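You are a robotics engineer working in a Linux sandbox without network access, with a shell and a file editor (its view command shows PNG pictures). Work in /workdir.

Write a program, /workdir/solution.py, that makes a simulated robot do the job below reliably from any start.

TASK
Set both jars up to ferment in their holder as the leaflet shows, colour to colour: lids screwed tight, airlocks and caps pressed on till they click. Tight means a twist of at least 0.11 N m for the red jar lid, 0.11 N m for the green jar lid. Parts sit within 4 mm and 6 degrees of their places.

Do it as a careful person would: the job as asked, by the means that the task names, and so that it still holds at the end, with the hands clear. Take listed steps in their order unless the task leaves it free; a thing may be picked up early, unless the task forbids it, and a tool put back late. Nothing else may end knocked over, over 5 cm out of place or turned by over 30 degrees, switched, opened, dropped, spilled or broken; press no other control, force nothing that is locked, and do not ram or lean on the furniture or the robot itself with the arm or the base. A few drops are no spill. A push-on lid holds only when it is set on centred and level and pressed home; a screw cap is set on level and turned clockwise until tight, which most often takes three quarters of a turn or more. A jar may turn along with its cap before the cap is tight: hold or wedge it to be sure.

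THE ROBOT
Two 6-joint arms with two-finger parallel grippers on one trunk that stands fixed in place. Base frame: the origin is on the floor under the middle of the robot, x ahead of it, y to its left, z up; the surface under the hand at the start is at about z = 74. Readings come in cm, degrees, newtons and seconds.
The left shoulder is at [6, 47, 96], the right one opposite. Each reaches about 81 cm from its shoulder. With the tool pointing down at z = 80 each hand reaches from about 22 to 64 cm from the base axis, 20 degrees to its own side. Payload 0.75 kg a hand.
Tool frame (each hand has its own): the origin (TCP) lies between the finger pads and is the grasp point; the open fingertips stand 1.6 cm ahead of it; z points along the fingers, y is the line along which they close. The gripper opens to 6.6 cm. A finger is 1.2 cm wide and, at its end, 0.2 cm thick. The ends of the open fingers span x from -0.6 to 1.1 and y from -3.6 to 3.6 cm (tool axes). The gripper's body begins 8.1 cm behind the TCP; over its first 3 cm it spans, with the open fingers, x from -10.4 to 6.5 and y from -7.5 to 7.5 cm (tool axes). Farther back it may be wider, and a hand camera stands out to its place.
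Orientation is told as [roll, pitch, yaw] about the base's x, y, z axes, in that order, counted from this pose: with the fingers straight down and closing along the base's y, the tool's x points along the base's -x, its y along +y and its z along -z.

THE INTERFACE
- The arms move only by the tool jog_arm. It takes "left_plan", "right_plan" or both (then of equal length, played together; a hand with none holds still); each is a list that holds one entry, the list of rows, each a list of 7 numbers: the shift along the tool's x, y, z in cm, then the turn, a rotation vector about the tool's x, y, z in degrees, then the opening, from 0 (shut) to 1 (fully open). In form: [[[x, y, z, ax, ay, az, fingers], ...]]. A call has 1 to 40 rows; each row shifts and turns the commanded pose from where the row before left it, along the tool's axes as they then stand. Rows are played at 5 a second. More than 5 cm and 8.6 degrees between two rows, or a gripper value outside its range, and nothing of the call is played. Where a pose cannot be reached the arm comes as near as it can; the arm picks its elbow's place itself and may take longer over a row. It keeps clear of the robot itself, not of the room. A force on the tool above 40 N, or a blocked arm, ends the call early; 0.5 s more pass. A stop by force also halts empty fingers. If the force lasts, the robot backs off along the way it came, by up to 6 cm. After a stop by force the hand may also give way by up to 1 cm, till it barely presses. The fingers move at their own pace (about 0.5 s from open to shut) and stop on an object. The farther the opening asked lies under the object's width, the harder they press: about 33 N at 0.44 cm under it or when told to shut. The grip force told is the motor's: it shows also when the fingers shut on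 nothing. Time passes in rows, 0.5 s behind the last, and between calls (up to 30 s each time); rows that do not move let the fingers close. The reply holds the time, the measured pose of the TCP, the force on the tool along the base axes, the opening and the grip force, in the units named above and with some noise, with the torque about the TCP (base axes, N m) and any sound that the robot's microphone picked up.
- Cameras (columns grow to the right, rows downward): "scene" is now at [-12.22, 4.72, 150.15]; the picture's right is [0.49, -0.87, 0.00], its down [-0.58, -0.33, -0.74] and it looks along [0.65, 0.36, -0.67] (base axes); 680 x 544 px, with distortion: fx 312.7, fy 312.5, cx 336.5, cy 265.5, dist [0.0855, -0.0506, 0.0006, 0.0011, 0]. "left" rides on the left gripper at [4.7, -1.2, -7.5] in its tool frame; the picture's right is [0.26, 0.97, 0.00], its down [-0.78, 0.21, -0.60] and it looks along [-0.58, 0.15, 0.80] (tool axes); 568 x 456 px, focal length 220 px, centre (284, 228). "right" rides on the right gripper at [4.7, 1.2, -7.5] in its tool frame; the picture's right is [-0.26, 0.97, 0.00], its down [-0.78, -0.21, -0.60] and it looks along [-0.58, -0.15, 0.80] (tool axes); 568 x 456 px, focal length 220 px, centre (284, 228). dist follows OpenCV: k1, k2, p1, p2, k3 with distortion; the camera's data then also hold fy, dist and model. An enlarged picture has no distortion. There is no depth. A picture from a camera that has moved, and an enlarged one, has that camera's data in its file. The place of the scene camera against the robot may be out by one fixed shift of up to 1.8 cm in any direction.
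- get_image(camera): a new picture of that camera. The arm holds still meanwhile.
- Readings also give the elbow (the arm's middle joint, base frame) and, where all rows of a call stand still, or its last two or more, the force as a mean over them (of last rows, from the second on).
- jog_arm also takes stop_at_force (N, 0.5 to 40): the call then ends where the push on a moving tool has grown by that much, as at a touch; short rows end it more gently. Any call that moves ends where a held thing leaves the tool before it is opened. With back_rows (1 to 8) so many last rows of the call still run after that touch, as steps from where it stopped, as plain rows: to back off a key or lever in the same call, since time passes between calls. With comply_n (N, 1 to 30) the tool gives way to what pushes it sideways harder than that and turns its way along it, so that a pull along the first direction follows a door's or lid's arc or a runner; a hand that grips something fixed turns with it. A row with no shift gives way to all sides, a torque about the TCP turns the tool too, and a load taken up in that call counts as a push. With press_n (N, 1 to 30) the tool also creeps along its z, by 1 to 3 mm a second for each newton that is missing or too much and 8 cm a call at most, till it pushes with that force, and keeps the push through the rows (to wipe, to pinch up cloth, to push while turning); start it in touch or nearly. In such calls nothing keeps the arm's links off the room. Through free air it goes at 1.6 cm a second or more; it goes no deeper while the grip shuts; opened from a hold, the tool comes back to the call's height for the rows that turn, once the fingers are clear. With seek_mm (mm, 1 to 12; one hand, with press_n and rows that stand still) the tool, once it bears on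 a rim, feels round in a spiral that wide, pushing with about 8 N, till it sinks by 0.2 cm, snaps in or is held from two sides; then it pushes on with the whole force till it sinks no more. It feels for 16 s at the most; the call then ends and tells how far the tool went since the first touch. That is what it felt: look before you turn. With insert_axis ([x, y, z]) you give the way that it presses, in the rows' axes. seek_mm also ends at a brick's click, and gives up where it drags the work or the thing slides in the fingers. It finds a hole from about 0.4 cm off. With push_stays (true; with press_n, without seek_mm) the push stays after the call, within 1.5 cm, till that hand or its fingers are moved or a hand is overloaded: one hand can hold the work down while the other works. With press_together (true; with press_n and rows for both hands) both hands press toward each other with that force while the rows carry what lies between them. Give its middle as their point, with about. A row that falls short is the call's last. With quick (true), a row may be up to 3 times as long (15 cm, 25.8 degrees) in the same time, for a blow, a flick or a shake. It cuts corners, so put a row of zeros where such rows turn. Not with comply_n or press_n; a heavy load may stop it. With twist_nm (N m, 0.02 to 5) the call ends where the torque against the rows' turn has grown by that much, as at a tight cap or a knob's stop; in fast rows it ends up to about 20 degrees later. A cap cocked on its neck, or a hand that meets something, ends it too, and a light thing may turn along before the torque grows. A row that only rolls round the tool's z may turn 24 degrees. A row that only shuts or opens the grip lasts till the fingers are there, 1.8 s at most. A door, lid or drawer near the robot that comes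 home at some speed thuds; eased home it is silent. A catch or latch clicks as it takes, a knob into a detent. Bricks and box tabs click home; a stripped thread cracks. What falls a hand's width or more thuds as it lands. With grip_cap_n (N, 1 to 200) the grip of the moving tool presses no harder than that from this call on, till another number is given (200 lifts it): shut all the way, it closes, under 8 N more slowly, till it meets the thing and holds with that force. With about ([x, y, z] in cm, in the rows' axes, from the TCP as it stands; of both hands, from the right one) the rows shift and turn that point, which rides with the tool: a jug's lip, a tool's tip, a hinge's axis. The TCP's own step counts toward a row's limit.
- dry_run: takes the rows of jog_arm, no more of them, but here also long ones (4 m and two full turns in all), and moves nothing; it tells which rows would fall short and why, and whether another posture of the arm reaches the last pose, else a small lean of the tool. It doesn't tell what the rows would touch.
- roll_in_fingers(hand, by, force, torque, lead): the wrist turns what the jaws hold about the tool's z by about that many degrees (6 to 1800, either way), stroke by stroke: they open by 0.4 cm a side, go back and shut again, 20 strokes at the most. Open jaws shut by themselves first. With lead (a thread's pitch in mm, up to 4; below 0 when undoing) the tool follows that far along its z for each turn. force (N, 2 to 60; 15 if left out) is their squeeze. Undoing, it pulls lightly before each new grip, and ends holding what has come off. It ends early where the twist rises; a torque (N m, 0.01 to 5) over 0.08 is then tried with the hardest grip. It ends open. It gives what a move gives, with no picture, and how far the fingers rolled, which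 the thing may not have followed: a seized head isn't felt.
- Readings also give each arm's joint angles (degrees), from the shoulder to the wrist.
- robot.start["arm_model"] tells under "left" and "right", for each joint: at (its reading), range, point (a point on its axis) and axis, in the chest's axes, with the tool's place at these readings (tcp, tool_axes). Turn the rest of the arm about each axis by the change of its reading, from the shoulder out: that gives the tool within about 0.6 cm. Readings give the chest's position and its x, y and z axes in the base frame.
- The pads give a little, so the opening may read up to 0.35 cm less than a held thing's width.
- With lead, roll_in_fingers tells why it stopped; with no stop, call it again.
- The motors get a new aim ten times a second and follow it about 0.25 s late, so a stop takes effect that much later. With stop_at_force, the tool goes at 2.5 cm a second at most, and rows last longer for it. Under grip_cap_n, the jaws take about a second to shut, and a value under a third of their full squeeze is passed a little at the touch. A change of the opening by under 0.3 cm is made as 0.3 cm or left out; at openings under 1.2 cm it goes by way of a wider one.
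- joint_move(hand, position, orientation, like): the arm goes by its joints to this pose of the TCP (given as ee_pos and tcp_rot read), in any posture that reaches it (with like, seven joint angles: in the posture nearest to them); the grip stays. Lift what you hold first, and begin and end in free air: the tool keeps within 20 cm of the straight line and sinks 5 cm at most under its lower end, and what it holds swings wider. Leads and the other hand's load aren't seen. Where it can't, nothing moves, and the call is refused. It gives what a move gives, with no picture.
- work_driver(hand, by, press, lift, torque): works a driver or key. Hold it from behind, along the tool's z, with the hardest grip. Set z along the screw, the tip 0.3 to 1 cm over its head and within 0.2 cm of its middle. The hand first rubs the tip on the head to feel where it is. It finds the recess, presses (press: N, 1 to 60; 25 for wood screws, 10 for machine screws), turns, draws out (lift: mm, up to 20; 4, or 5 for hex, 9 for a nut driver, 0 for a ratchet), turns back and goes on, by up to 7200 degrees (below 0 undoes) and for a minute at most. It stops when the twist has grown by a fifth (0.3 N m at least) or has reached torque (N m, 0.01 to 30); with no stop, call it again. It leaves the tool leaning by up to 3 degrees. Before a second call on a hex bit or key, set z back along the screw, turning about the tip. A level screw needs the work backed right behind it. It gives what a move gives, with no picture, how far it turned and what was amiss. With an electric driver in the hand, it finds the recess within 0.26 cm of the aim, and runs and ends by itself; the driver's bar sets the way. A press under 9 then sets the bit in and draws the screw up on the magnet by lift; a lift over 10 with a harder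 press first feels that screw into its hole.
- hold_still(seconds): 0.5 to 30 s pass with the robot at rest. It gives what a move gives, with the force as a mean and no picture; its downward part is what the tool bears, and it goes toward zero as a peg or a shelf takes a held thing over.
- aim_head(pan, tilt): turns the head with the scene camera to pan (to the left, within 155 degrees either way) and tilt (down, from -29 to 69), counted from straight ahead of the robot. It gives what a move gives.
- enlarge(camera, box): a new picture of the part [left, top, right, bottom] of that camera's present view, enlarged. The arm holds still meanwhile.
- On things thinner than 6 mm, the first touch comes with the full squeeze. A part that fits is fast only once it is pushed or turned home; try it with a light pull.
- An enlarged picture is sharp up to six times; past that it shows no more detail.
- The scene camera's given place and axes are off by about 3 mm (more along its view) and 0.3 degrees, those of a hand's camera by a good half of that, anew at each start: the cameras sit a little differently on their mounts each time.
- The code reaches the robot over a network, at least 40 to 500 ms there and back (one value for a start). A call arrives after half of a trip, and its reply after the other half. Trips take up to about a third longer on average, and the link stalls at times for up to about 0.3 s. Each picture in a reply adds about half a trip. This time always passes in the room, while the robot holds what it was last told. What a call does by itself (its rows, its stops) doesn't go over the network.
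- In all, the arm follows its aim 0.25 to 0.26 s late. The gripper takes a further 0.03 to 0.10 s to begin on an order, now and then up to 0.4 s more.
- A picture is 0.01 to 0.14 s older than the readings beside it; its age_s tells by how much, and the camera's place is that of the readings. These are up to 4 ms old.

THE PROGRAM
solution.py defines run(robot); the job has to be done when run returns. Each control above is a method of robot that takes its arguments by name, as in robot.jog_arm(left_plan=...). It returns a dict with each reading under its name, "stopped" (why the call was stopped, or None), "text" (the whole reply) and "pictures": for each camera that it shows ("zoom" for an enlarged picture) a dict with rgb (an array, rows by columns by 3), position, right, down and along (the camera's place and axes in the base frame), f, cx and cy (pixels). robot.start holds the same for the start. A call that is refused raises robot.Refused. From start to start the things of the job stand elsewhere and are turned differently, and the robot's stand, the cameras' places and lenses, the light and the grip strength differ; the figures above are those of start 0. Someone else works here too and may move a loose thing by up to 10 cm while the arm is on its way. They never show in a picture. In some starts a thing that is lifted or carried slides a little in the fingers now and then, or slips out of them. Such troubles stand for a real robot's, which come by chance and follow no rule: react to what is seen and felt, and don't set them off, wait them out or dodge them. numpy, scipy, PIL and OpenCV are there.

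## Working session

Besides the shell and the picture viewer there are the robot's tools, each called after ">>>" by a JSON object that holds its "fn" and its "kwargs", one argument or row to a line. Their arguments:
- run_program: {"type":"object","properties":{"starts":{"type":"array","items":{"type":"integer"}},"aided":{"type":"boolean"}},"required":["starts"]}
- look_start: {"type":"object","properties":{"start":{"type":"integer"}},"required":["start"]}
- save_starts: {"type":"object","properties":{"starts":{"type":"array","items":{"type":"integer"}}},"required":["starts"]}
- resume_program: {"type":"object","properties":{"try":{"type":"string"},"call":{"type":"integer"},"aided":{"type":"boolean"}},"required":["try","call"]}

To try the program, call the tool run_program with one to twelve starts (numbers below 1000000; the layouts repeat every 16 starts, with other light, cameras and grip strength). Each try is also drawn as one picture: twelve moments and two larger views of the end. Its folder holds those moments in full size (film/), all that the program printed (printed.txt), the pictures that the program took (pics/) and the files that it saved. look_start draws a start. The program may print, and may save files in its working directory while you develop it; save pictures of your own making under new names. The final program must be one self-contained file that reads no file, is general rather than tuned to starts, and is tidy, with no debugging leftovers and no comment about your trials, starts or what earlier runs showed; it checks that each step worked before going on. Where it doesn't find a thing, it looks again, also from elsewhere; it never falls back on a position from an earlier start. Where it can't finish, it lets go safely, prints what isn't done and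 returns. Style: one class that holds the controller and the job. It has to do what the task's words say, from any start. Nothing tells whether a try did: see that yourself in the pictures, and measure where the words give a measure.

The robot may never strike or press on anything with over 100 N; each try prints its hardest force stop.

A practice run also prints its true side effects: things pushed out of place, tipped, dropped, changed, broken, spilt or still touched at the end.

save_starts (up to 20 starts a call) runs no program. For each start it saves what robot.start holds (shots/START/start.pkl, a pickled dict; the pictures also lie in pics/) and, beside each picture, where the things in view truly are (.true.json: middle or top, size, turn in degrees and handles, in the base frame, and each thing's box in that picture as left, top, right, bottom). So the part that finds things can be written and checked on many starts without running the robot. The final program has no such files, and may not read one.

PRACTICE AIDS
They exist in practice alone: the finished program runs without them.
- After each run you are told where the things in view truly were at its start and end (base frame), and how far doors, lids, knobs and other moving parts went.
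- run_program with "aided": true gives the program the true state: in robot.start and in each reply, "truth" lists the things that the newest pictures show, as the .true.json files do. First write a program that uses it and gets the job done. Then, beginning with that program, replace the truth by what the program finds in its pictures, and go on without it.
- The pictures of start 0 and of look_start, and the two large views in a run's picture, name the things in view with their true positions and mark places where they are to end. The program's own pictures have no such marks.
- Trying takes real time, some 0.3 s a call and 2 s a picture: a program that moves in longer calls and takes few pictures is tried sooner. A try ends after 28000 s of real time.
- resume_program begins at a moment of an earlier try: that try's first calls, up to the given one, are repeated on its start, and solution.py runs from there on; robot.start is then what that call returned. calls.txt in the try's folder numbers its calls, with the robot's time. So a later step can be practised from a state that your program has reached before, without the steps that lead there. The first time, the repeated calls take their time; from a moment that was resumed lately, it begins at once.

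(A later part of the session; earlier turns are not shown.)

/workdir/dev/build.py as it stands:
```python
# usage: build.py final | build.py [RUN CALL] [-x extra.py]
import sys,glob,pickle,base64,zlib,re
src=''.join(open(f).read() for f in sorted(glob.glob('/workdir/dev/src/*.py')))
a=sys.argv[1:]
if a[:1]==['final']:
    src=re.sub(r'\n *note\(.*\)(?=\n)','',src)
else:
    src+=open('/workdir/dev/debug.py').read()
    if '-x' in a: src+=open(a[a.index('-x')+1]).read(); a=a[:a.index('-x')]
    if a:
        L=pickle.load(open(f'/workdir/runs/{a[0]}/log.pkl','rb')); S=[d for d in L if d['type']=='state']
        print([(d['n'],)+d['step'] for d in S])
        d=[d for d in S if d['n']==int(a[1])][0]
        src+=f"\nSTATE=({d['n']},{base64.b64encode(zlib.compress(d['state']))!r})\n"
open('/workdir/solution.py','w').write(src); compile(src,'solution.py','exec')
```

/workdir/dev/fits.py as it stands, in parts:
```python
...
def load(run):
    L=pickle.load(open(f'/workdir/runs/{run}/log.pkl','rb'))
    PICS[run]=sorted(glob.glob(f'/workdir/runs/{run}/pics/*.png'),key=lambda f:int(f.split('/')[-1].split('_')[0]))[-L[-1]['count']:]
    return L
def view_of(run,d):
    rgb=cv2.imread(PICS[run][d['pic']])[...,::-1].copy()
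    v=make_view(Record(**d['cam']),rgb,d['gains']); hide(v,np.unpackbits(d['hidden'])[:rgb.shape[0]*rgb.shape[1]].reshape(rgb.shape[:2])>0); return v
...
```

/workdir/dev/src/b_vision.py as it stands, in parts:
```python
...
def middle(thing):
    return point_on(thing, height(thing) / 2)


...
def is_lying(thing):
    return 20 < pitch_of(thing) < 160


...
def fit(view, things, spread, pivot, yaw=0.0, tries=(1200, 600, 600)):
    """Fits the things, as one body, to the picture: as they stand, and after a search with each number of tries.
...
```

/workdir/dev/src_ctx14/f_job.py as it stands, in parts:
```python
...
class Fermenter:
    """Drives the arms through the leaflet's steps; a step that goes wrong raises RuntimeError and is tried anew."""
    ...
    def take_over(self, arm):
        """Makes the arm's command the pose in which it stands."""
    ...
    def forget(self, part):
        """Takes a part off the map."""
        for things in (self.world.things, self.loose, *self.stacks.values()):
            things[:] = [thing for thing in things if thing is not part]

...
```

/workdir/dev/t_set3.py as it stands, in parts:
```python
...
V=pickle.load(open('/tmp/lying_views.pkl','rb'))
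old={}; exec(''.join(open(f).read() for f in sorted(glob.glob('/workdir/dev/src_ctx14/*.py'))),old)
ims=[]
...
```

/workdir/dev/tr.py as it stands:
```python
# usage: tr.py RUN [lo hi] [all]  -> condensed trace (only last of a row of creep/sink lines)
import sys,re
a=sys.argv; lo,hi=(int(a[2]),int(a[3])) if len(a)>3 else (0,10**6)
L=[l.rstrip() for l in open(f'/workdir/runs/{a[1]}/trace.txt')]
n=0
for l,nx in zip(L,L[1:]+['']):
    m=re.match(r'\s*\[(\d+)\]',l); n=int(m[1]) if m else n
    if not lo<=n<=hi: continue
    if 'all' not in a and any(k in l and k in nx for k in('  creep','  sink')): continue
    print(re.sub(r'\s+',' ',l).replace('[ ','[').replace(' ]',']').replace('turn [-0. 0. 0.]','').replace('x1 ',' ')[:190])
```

View /workdir/pics/a.png

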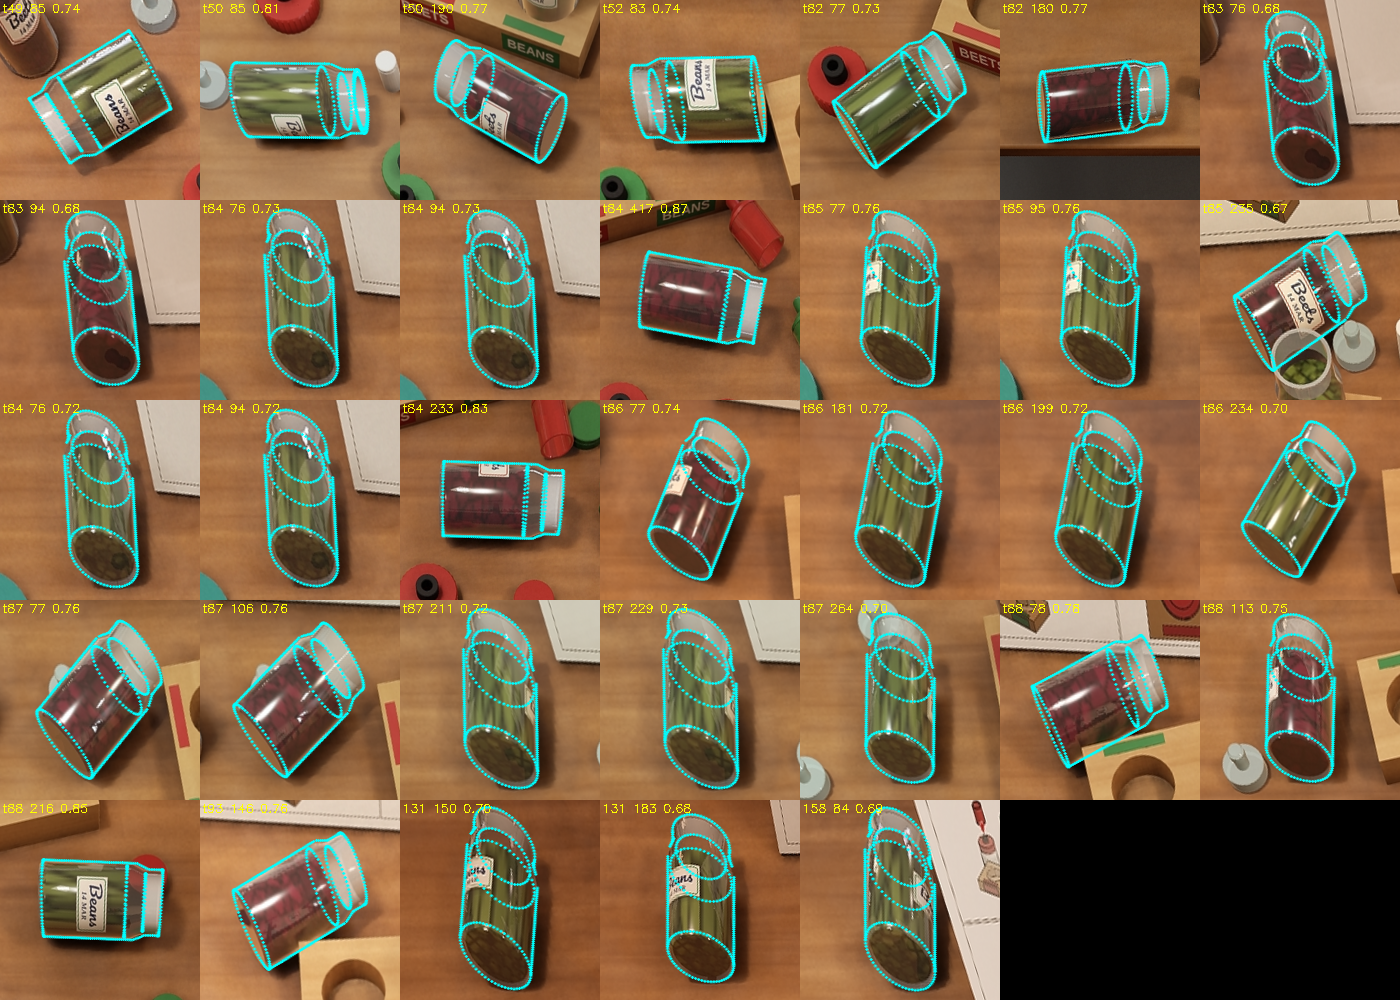

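```bash
cd /workdir/dev && cat > t_set4.py <<'E'
from fits import *
old={}; exec(''.join(open(f).read() for f in sorted(glob.glob('/workdir/dev/src_ctx14/*.py'))),old)
A=[]
for run in '047_start82 047_start83 047_start84 047_start85 048_start84 048_start86 048_start87 048_start88 048_start93 050_start131'.split():
    F=[d for d in load(run) if d['type']=='fit' and d['things'][0].kind=='jar' and len(d['things'])==1 and is_lying(d['out'][0])]
    groups={}
    for d in F: groups.setdefault((d['n'],tuple(d['cam']['q'])),[]).append(d)
    s=run[-3:]
    for (n,q),D in groups.items():
        d=dict(max(D,key=lambda d:d['quality']))
        if d['tries']==[1500]:
            qs=[k[1] for k in groups if k[0]==n]; d['pic']-=len(qs)-1-qs.index(q)
        if d['quality']<.45: continue
        v=view_of(run,d); t=d['out'][0]; sp=np.array([.2,.2,.1,0,0,2])
        a,b=old['fit'](v,[t],sp,middle(t),tries=()).quality,fit(v,[t],sp,middle(t),tries=()).quality; A.append((a,b)); s+=f' {n}:{a:.2f}>{b:.2f}'
    print(s)
A=np.array(A); print(np.percentile(A,[0,10,25,50,75],axis=0))
E
python3 t_set4.py; cat > x9.py <<'E'


# test: the run ends after the jars
_acc = Fermenter.accomplish
Fermenter.accomplish = lambda self, kind, colour: kind == 'jar' and _acc(self, kind, colour)
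E
cd .. && python3 dev/build.py -x dev/x9.py
```

```text
t82 86:0.82>0.80 86:0.82>0.82 86:0.82>0.81 90:0.80>0.81 189:0.74>0.73 189:0.72>0.71 189:0.85>0.85 193:0.72>0.72
t83 103:0.80>0.78 103:0.73>0.74 103:0.64>0.62 107:0.80>0.79 232:0.49>0.45
t84 103:0.70>0.72 103:0.48>0.53 103:0.60>0.61 127:0.54>0.49 140:0.57>0.48 143:0.56>0.57 198:0.57>0.45 243:0.48>0.50 256:0.55>0.47 301:0.48>0.49 314:0.59>0.46 359:0.46>0.48 372:0.53>0.42 426:0.81>0.80 426:0.67>0.67 426:0.83>0.82 431:0.76>0.76 462:0.49>0.45
t85 104:0.74>0.69 104:0.48>0.52 104:0.67>0.66 108:0.75>0.71 115:0.69>0.66 121:0.73>0.70 139:0.85>0.83 139:0.80>0.77 139:0.83>0.82 143:0.86>0.86 175:0.49>0.43 244:0.83>0.80 244:0.59>0.63 244:0.78>0.74 248:0.57>0.62 255:0.54>0.56 261:0.61>0.64 279:0.78>0.76 279:0.78>0.77 279:0.77>0.75 283:0.78>0.76
t84 103:0.69>0.72 103:0.53>0.59 103:0.59>0.61 107:0.55>0.63 114:0.49>0.50 120:0.56>0.63 138:0.78>0.78 138:0.64>0.72 138:0.78>0.77 142:0.85>0.85 242:0.80>0.80 242:0.64>0.67 242:0.81>0.79 247:0.70>0.72 281:0.51>0.40
t86 86:0.76>0.73 86:0.58>0.57 86:0.78>0.76 90:0.81>0.78 208:0.74>0.74 208:0.65>0.73 208:0.69>0.72 212:0.71>0.70 219:0.76>0.75 225:0.73>0.71 243:0.76>0.74 243:0.81>0.79 243:0.77>0.75 247:0.80>0.79
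t87 86:0.83>0.83 86:0.60>0.62 86:0.82>0.81 90:0.79>0.73 115:0.80>0.76 115:0.60>0.63 115:0.76>0.77 119:0.78>0.76 238:0.66>0.64 238:0.53>0.64 238:0.66>0.70 242:0.65>0.73 249:0.49>0.50 255:0.60>0.69 273:0.76>0.73 273:0.59>0.68 273:0.77>0.75 277:0.81>0.82
t88 87:0.76>0.75 87:0.63>0.66 87:0.82>0.80 91:0.62>0.65 98:0.57>0.55 104:0.66>0.72 122:0.87>0.87 122:0.69>0.65 122:0.85>0.83 126:0.87>0.87 225:0.82>0.81 225:0.58>0.62 225:0.80>0.77 230:0.65>0.63
t93 152:0.57>0.64 152:0.78>0.76 156:0.56>0.64 164:0.53>0.53 170:0.59>0.61 188:0.83>0.82 188:0.60>0.69 188:0.75>0.72 192:0.86>0.84
131 127:0.45>0.39 156:0.62>0.60 156:0.68>0.66 160:0.60>0.65 168:0.59>0.54 174:0.60>0.64 192:0.82>0.78 192:0.63>0.63 192:0.82>0.77 196:0.86>0.84 228:0.48>0.43
[[0.45 0.39]
 [0.53 0.49]
 [0.59 0.62]
 [0.7  0.72]
 [0.8  0.77]]
```

>>> {"fn": "run_program", "kwargs": {
  "starts": [158]
}}

```text
start 158: the program ran to its end; ended at 320 s after 151 calls; force stops 0; side effects: none; picture: runs/062_start158/film.png
truly, at the start (base frame, cm): jar holder middle [46.3, 9.6, 75.5], turned -84.0 degrees; beet jar middle [46.2, 35.2, 79.7], turned -55.0 degrees; glass weight middle [29.8, 2.4, 75.4], turned -62.0 degrees; airlock float middle [34.6, -17.1, 75.6], turned -18.0 degrees; bean jar middle [64.6, 40.5, 79.7], turned 22.0 degrees; glass weight middle [36.3, 32.2, 75.4], turned 82.0 degrees; airlock float middle [32.0, -6.2, 75.6], turned 125.0 degrees; red jar lid middle [30.2, 43.7, 75.4], turned -103.0 degrees; red airlock middle [50.6, -22.1, 75.6], turned 119.0 degrees; red airlock cap middle [31.2, -11.8, 74.6], turned -173.0 degrees; green jar lid middle [43.7, 26.2, 75.4], turned 179.0 degrees; green airlock middle [42.4, -7.9, 75.6], turned 166.0 degrees; green airlock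 cap middle [31.7, 16.8, 74.6], turned -156.0 degrees; drying block middle [53.0, -12.5, 75.0], turned -90.0 degrees; leaflet middle [71.7, 12.6, 87.3], turned -84.0 degrees
truly, at the end (base frame, cm): jar holder middle [46.3, 9.6, 75.5], turned -84.0 degrees; beet jar middle [45.8, 15.0, 80.5], turned -100.0 degrees; glass weight middle [29.8, 2.4, 75.4], turned -62.0 degrees; airlock float middle [34.6, -17.1, 75.6], turned -18.0 degrees; bean jar middle [47.0, 4.1, 80.5], turned -19.0 degrees; glass weight middle [36.3, 32.2, 75.4], turned 82.0 degrees; airlock float middle [32.0, -6.2, 75.6], turned 125.0 degrees; red jar lid middle [30.2, 43.7, 75.4], turned -103.0 degrees; red airlock middle [50.6, -22.1, 75.6], turned 119.0 degrees; red airlock cap middle [31.2, -11.8, 74.6], turned -173.0 degrees; green jar lid middle [43.7, 26.2, 75.4], turned 179.0 degrees; green airlock middle [42.4, -7.9, 75.6], turned 166.0 degrees; green airlock cap middle [31.7, 16.8, 74.6], turned -156.0 degrees; lock peg middle [31.5, 61.0, 76.1], turned -90.0 degrees; hub nut middle [31.5, 53.0, 74.8], turned 0.0 degrees; square slider middle [41.0, 51.5, 75.5], turned -96.0 degrees
Not done: weight (red), weight (green), lid (red), lid (green), airlock (red), airlock (green), float (red), float (green), cap (red), cap (green)
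```

```bash
cd /workdir/dev && python3 tr.py 062_start158 60 112 | cut -c1-150 | head -50; sed -n '62,76p' ../runs/062_start158/calls.txt | tr '\n' ';'
```

```text
 [61] fit holderx8 q0.87 shift [0.02 0.13 0.05] turn [-0.1 0.1 -0.1]
 errors [0.17 0.27 -0.31 0.02 1.5 1.68 0.14 0.41 0.05 -0.06 -0.01 0.04 0.09 -0.06 -0.] gains [0.92 0.94 0.99] bias [0.1 -0.05 0.1 0. 0.03 0.22 -0.05 0
[61] t156 cpu12 clear_ahead
 [61] green lid later costs 0.1
 [61] green airlock later costs 0.1
 [61] weight later costs 0.0
 [61] weight later costs 0.0
 [61] green cap later costs 0.0
 [61] float later costs 0.0
[61] t156 cpu17 install jar green
 [61] tilt 25 cost 0.0
[61] t156 cpu17 pick jar
 [65] fit jar q0.72 shift [0.1 0.05 -0.04] turn [0. 0. -0.]
 [67] grasp error [-0.01 -0.06 -0.02] force [-6.1, 0.9, 1.3]
 [68] width 5.76
 [71] fit jar q0.58 shift [-0.07 0.03 0.04] turn [-0.1 0.5 -0.]
 [71] fit jar q0.58 shift [-0.07 0.03 0.04] turn [-0.1 0.6 -0.]
 [71] fit jar q0.45 shift [0.37 0.16 -0.69] turn [1.8 -0.8 -0.]
 [71] fit jar q0.42 shift [0.34 0.14 0.3] turn [1.6 -1.7 0.]
 [71] fit jar q0.46 shift [0.36 0.1 1.3] turn [1.8 -0.7 -0.]
[73] t194 cpu20 line_up
 [77] fit jar q0.59 shift [-0.04 0.07 0.04] turn [0.2 0.3 0.]
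 [77] fit jar q0.60 shift [-0.04 0.07 0.04] turn [0.3 0.3 0.]
 [77] fit jar q0.59 shift [0.12 0.08 1.] turn [0.1 1.9 -0.]
 [77] fit jar q0.46 shift [0.01 -0.04 0.42] turn [1.1 0.4 0.]
 [77] fit jar q0.47 shift [0.03 -0.08 1.42] turn [1.3 0.5 -0.]
 [77] fit holder q0.73 shift [0.03 0.02 0.02] turn [0. -0. -0.]
 [77] miss [0.17 0.33 -2.4] radial -0.12 across 0.35 lean 0.5 steer -0.20 in -0.43 0.15
 [84] creep [0.03 -0.13 -0.45] behind 0.00 [0.3, -0.9, -2.2]
 [86] fit jar q0.57 shift [-0.01 -0. -0.] turn [0. -0. 0.]
 [86] fit jar q0.56 shift [-0.01 -0. -0.] turn [0. -0. 0.]
 [86] fit jar q0.48 shift [0.67 -0.48 1.06] turn [1. 0.3 -0.]
 [86] fit jar q0.44 shift [0.18 -0.12 0.35] turn [0.2 -0.5 -0.]
 [86] fit jar q0.44 shift [0.22 -0.15 1.36] turn [0.1 0.8 0.]
 [86] fit holder q0.71 shift [-0.01 0.01 -0.01] turn [-0. -0. 0.]
 [86] close miss [0.02 -0.15 -0.38] across -0.09
 [98] sink [-0.05 0.02 2.14] behind 0.04 [-1.1, 1.5, 2.9]
[103] t237 cpu21 check
 [105] fit jar q0.71 shift [0.13 -0.1 -0.] turn [-0. 0.2 0.]
[105] t238 cpu21 install jar red
 [105] tilt 25 cost 0.7
[105] t238 cpu22 pick jar
 [109] fit jar q0.82 shift [0.04 -0.01 0.02] 
 [111] grasp error [-0.12 0.02 -0.12] force [-3.9, 1.9, 2.9]
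 [112] width 5.8
62 162.3 s jog_arm;63 169.2 s jog_arm;64 170.5 s hold_still;65 170.8 s enlarge;66 173.5 s jog_arm;67 175.9 s jog_arm;68 177.1 s jog_arm;69 179.1 s jog_arm;70 180.4 s hold_still;71 180.7 s enlarge;72 191.8 s jog_arm;73 193.6 s jog_arm;74 195.0 s jog_arm;75 197.4 s jog_arm;76 198.7 s hold_still;
```

```bash
cd /workdir/dev && tail -12 debug.py; cat > x10.py <<'E'


# test: resumed just after a jar has slipped out; the run ends after the jars
_acc = Fermenter.accomplish
def accomplish(self, kind, colour):
    if kind == 'jar' and not hasattr(self, 'once'):
        self.once = True
        self.forget([p for p in self.loose if (p.kind, p.colour) == (kind, colour)][0])
        for arm in self.arms.values(): self.take_over(arm)
        self.troubled = True
        return _acc(self, kind, colour)
    return False
Fermenter.accomplish = accomplish
E
cd .. && python3 dev/build.py 062_start158 61 -x dev/x10.py
```

```text
    call = _spy_getattr(s, name)
    def maybe(**k):
        key = next((x for x in ('left_plan', 'right_plan') if x in k), None)
        if name == 'jog_arm' and vars(s).get('drop') is not None and len(k[key][0]) > 14 and k[key][0][0][6] == 0:
            rows = [list(r) for r in k[key][0]]; at = int(s.drop * len(rows)); s.drop = None
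            rows = rows[:at + 4]
            for r in rows[at:]: r[6] = 1.0
            call(**{key: [rows]}); r = call(**{key: [[[0] * 7]]}); trace('   TEST DROP at', r[key[:-4] + 'ee_pos'])
            return dict(r, stopped='the held thing left the tool (test)')
        return call(**k)
    return maybe
Spy.__getattr__ = _dropping
[(61, 'jar', 'green'), (105, 'jar', 'red')]
```

>>> {"fn": "resume_program", "kwargs": {
  "try": "runs/061_start158",
  "call": 75
}}

```text
start 158: the program ran to its end; ended at 544 s after 160 calls; force stops 0; side effects: none; picture: runs/063_start158/film.png
truly, at the start (base frame, cm): jar holder middle [46.3, 9.6, 75.5], turned -84.0 degrees; beet jar middle [46.2, 35.2, 79.7], turned -55.0 degrees; glass weight middle [29.8, 2.4, 75.4], turned -62.0 degrees; airlock float middle [34.6, -17.1, 75.6], turned -18.0 degrees; bean jar middle [64.6, 40.5, 79.7], turned 22.0 degrees; glass weight middle [36.3, 32.2, 75.4], turned 82.0 degrees; airlock float middle [32.0, -6.2, 75.6], turned 125.0 degrees; red jar lid middle [30.2, 43.7, 75.4], turned -103.0 degrees; red airlock middle [50.6, -22.1, 75.6], turned 119.0 degrees; red airlock cap middle [31.2, -11.8, 74.6], turned -173.0 degrees; green jar lid middle [43.7, 26.2, 75.4], turned 179.0 degrees; green airlock middle [42.4, -7.9, 75.6], turned 166.0 degrees; green airlock cap middle [31.7, 16.8, 74.6], turned -156.0 degrees; drying block middle [53.0, -12.5, 75.0], turned -90.0 degrees; leaflet middle [71.7, 12.6, 87.3], turned -84.0 degrees
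truly, at the end (base frame, cm): jar holder middle [46.3, 9.6, 75.5], turned -84.0 degrees; beet jar middle [46.2, 35.2, 79.7], turned -55.0 degrees; glass weight middle [29.8, 2.4, 75.4], turned -62.0 degrees; airlock float middle [34.6, -17.1, 75.6], turned -18.0 degrees; bean jar middle [46.9, 4.0, 80.6], turned -88.0 degrees; glass weight middle [36.3, 32.2, 75.4], turned 82.0 degrees; airlock float middle [32.0, -6.2, 75.6], turned 125.0 degrees; red jar lid middle [30.2, 43.7, 75.4], turned -103.0 degrees; red airlock middle [50.6, -22.1, 75.6], turned 119.0 degrees; red airlock cap middle [31.2, -11.8, 74.6], turned -173.0 degrees; green jar lid middle [43.7, 26.2, 75.4], turned 179.0 degrees; green airlock middle [42.4, -7.9, 75.6], turned 166.0 degrees; green airlock cap middle [31.7, 16.8, 74.6], turned -156.0 degrees; lock peg middle [31.5, 61.0, 76.1], turned -90.0 degrees; hub nut middle [31.5, 53.0, 74.8], turned 0.0 degrees; square slider middle [41.0, 51.5, 75.5], turned -96.0 degrees
Trouble: the green jar had fallen over
Trouble: the green jar had fallen over
Trouble: the green jar is not where it was
Not done: jar (red), weight (red), weight (green), lid (red), lid (green), airlock (red), airlock (green), float (red), float (green), cap (red), cap (green)
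```

```bash
cd /workdir/dev; python3 tr.py 063_start158 | awk '!/fit jar q0\.[0-4]/' | cut -c1-140 | awk 'NR<=400' | grep -vE "^ \[[0-9]+\] fit jar q0.5[0-9] shift .* turn \[0. 0." | head -110
```

```text
[63] t194 cpu0 survey
 [72] jar green q0.69 [73.24 41.17 76.97] 90 0
 [72] loose ['red jar', 'red lid', 'green lid', 'red airlock', 'green airlock', 'weight', 'weight', 'red cap', 'green cap', 'float', 'float'
[72] t202 cpu3 install jar green
[72] t202 cpu3 inspect jar
 [78] fit jar q0.58 shift [-0. 0.22 0.04] turn [0. -0. 0.6]
 [78] fit jar q0.64 shift [0.03 0.16 0.] turn [0. -0. 0.5]
 [78] fit jar q0.52 shift [0.64 0.05 -0.18] turn [0. -0. -22.]
 [78] fit jar q0.51 shift [0.11 0.09 -0.2] turn [-0. 0. 0.4]
 [78] pose q0.64 pitch 90 [73.28 41.33 76.97]
[78] t222 cpu5 set_upright jar
 [78] righting left 125 cost 3.1 pitch 90 [28.27 9. 76.97]
[78] t222 cpu23 ferry jar
[78] t222 cpu23 pick jar
 [82] fit jar q0.59 shift [0.03 -0.03 -0.07] turn [0. -0. -0.]
 [84] grasp error [0.08 0.07 0.11] force [-8.1, -0.4, 1.8]
 [85] width 5.84
[87] t262 cpu23 put_down
 [91] slid [0.39 0.01 -0.48]
 [97] fit jar q0.63 shift [0.77 -0.42 -0.01] turn [0. 0. -0.8]
 [97] TROUBLE the green jar had fallen over
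[97] t290 cpu24 free_hands
[97] t290 cpu24 survey
 [106] loose ['red jar', 'red lid', 'green lid', 'red airlock', 'green airlock', 'weight', 'weight', 'red cap', 'green cap', 'float', 'float
[106] t300 cpu27 install jar green
[106] t300 cpu27 inspect jar
 [115] fit jar q0.79 shift [0.05 -0.01 -0.11] turn [0. 0. -0.9]
 [115] fit jar q0.66 shift [0.07 -0.02 -0.08] turn [0. 0. -0.8]
 [115] fit jar q0.74 shift [0.08 -0.02 -0.13] turn [0. 0. -0.8]
 [115] fit jar q0.73 shift [-0.28 -0.01 -0.1] turn [0. 0. -30.9]
 [115] fit jar q0.65 shift [-1.68 0.01 -0.1] turn [0. 0. -1.1]
 [115] fit jar q0.58 shift [-0.24 0.17 -0.04] turn [-0. 0. 24.3]
 [115] pose q0.79 pitch 90 [34.43 8.58 76.86]
[115] t326 cpu29 set_upright jar
 [115] righting left 60 cost 1.2 pitch 0 [55. 36. 74.]
[115] t326 cpu31 ferry jar
[115] t326 cpu31 pick jar
 [119] fit jar q0.82 shift [-0.01 -0.01 0.11] turn [0. 0. 0.1]
 [121] grasp error [0.01 0.06 -0.03] force [-4.9, 4.8, 1.8]
 [122] width 5.8
[123] t348 cpu31 put_down
 [133] fit jar q0.60 shift [0.83 -1.1 -0.04] turn [-0. -0. 0.]
 [133] TROUBLE the green jar had fallen over
[133] t375 cpu34 free_hands
[133] t375 cpu34 survey
 [142] jar green q0.37 [58.06 35.9 76.97] 90 1
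 [142] loose ['red jar', 'red lid', 'green lid', 'red airlock', 'green airlock', 'weight', 'weight', 'red cap', 'green cap', 'float', 'float
[142] t385 cpu37 install jar green
[142] t385 cpu37 inspect jar
 [151] fit jar q0.85 shift [0.06 0.21 -0.07] turn [-0. 0. -0.]
 [151] fit jar q0.80 shift [0.14 0.15 -0.06] 
 [151] fit jar q0.82 shift [0.07 0.21 -0.04] 
 [151] pose q0.85 pitch 0 [55.9 35.11 79.67]
 [151] tilt 25 cost 0.6
[151] t411 cpu40 pick jar
 [155] TROUBLE the green jar is not where it was
[155] t421 cpu40 free_hands
[155] t421 cpu40 survey
 [164] jar green q0.77 [59.2 39.94 79.74] 0 0
 [164] loose ['red jar', 'red lid', 'green lid', 'red airlock', 'green airlock', 'weight', 'weight', 'red cap', 'green cap', 'float', 'float
[164] t430 cpu43 install jar green
[164] t430 cpu43 inspect jar
 [173] fit jar q0.79 shift [0.06 0.04 -0.04] 
 [173] fit jar q0.76 shift [0.09 -0. -0.04] turn [0. 0. 0.]
 [173] fit jar q0.76 shift [0.11 0.07 -0.08] turn [0. 0. -0.]
 [173] pose q0.79 pitch 0 [59.26 39.98 79.7]
 [173] tilt 25 cost 0.1
[173] t457 cpu46 pick jar
 [177] fit jar q0.74 shift [0.02 -0.02 0.02] turn [0. 0. -0.]
 [179] grasp error [-0.11 -0.06 -0.07] force [-5.1, 0.0, 2.4]
 [180] width 5.8
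 [183] fit jar q0.65 shift [-0.06 0.03 0.03] turn [0.1 0.1 0.]
 [183] fit jar q0.65 shift [-0.06 0.03 0.03] turn [0.1 0.1 0.]
 [183] fit jar q0.65 shift [-0.06 0.03 1.03] turn [0.1 0.1 0.]
 [183] fit jar q0.53 shift [0.4 -0.26 1.9] turn [2.6 4.3 -0.]
[184] t486 cpu47 line_up
 [188] fit jar q0.58 shift [-0.04 0.05 0.03] turn [0.2 0. 0.]
 [188] fit jar q0.59 shift [0.13 0.01 -0.02] turn [0.7 2.2 -0.]
 [188] fit jar q0.60 shift [0.16 0.01 0.98] turn [0.6 2.1 -0.]
 [188] fit holder q0.74 shift [0.02 0.03 -0.] turn [0. -0. 0.]
 [188] miss [0.05 0.11 -2.3] radial -0.05 across 0.12 lean 0.2 steer -0.16 in -0.44 0.15
 [195] creep [0. 0. -0.49] behind 0.01 [1.0, -0.3, -1.4]
 [197] fit jar q0.56 shift [-0.01 -0.01 -0.] turn [0.1 -0. 0.]
 [197] fit jar q0.60 shift [0.21 -0.1 -0.08] turn [1.2 2.7 0.]
 [197] fit jar q0.60 shift [0.21 -0.12 0.93] turn [1.1 2.3 0.]
 [197] fit jar q0.50 shift [0.18 -0.06 0.36] turn [-0. 0.9 0.]
 [197] fit holder q0.77 shift [-0.01 0.01 -0.01] turn [-0. -0. 0.]
 [197] close miss [0.02 -0.01 -0.43] across 0.01
 [211] sink [-0.02 0.14 2.11] behind 0.36 [-2.7, 3.2, 4.3]
[216] t533 cpu48 check
 [218] fit jar q0.68 shift [0.1 -0.17 0.06] turn [0. 0.2 0.]
```

```bash
cd /workdir; wc -l dev/src/*.py; grep -n "ATTEMPTS" dev/src/*.py; grep -n "levels" dev/src/*.py
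```

```text
  116 dev/src/a_geometry.py
  345 dev/src/b_vision.py
  246 dev/src/c_survey.py
  422 dev/src/d_plan.py
   83 dev/src/e_calib.py
  728 dev/src/f_job.py
 1940 total
dev/src/f_job.py:10:ATTEMPTS = 8
dev/src/f_job.py:692:        for _ in range(ATTEMPTS):
dev/src/b_vision.py:119:        radii, levels = np.array(shape.profile).T
dev/src/b_vision.py:120:        seen = (span(rays) > np.interp(rays[..., 2], levels, radii, left=0, right=0) - 0.02).all(1)
dev/src/c_survey.py:57:        levels = (2.7, 7.3) if kind == "jar" else [SHAPES[kind].profile[-1][1] / 2]
dev/src/c_survey.py:59:                 for thing in all_round(kind, colour, centre, pitch, 12) for level in levels]
dev/src/d_plan.py:390:    levels, ways = between(pose_of(arm, up)[0][2], pose_of(arm, down)[0][2], 4), []
dev/src/d_plan.py:393:        for q, level, outward in zip(between(up, down, 4), levels, bend):
```

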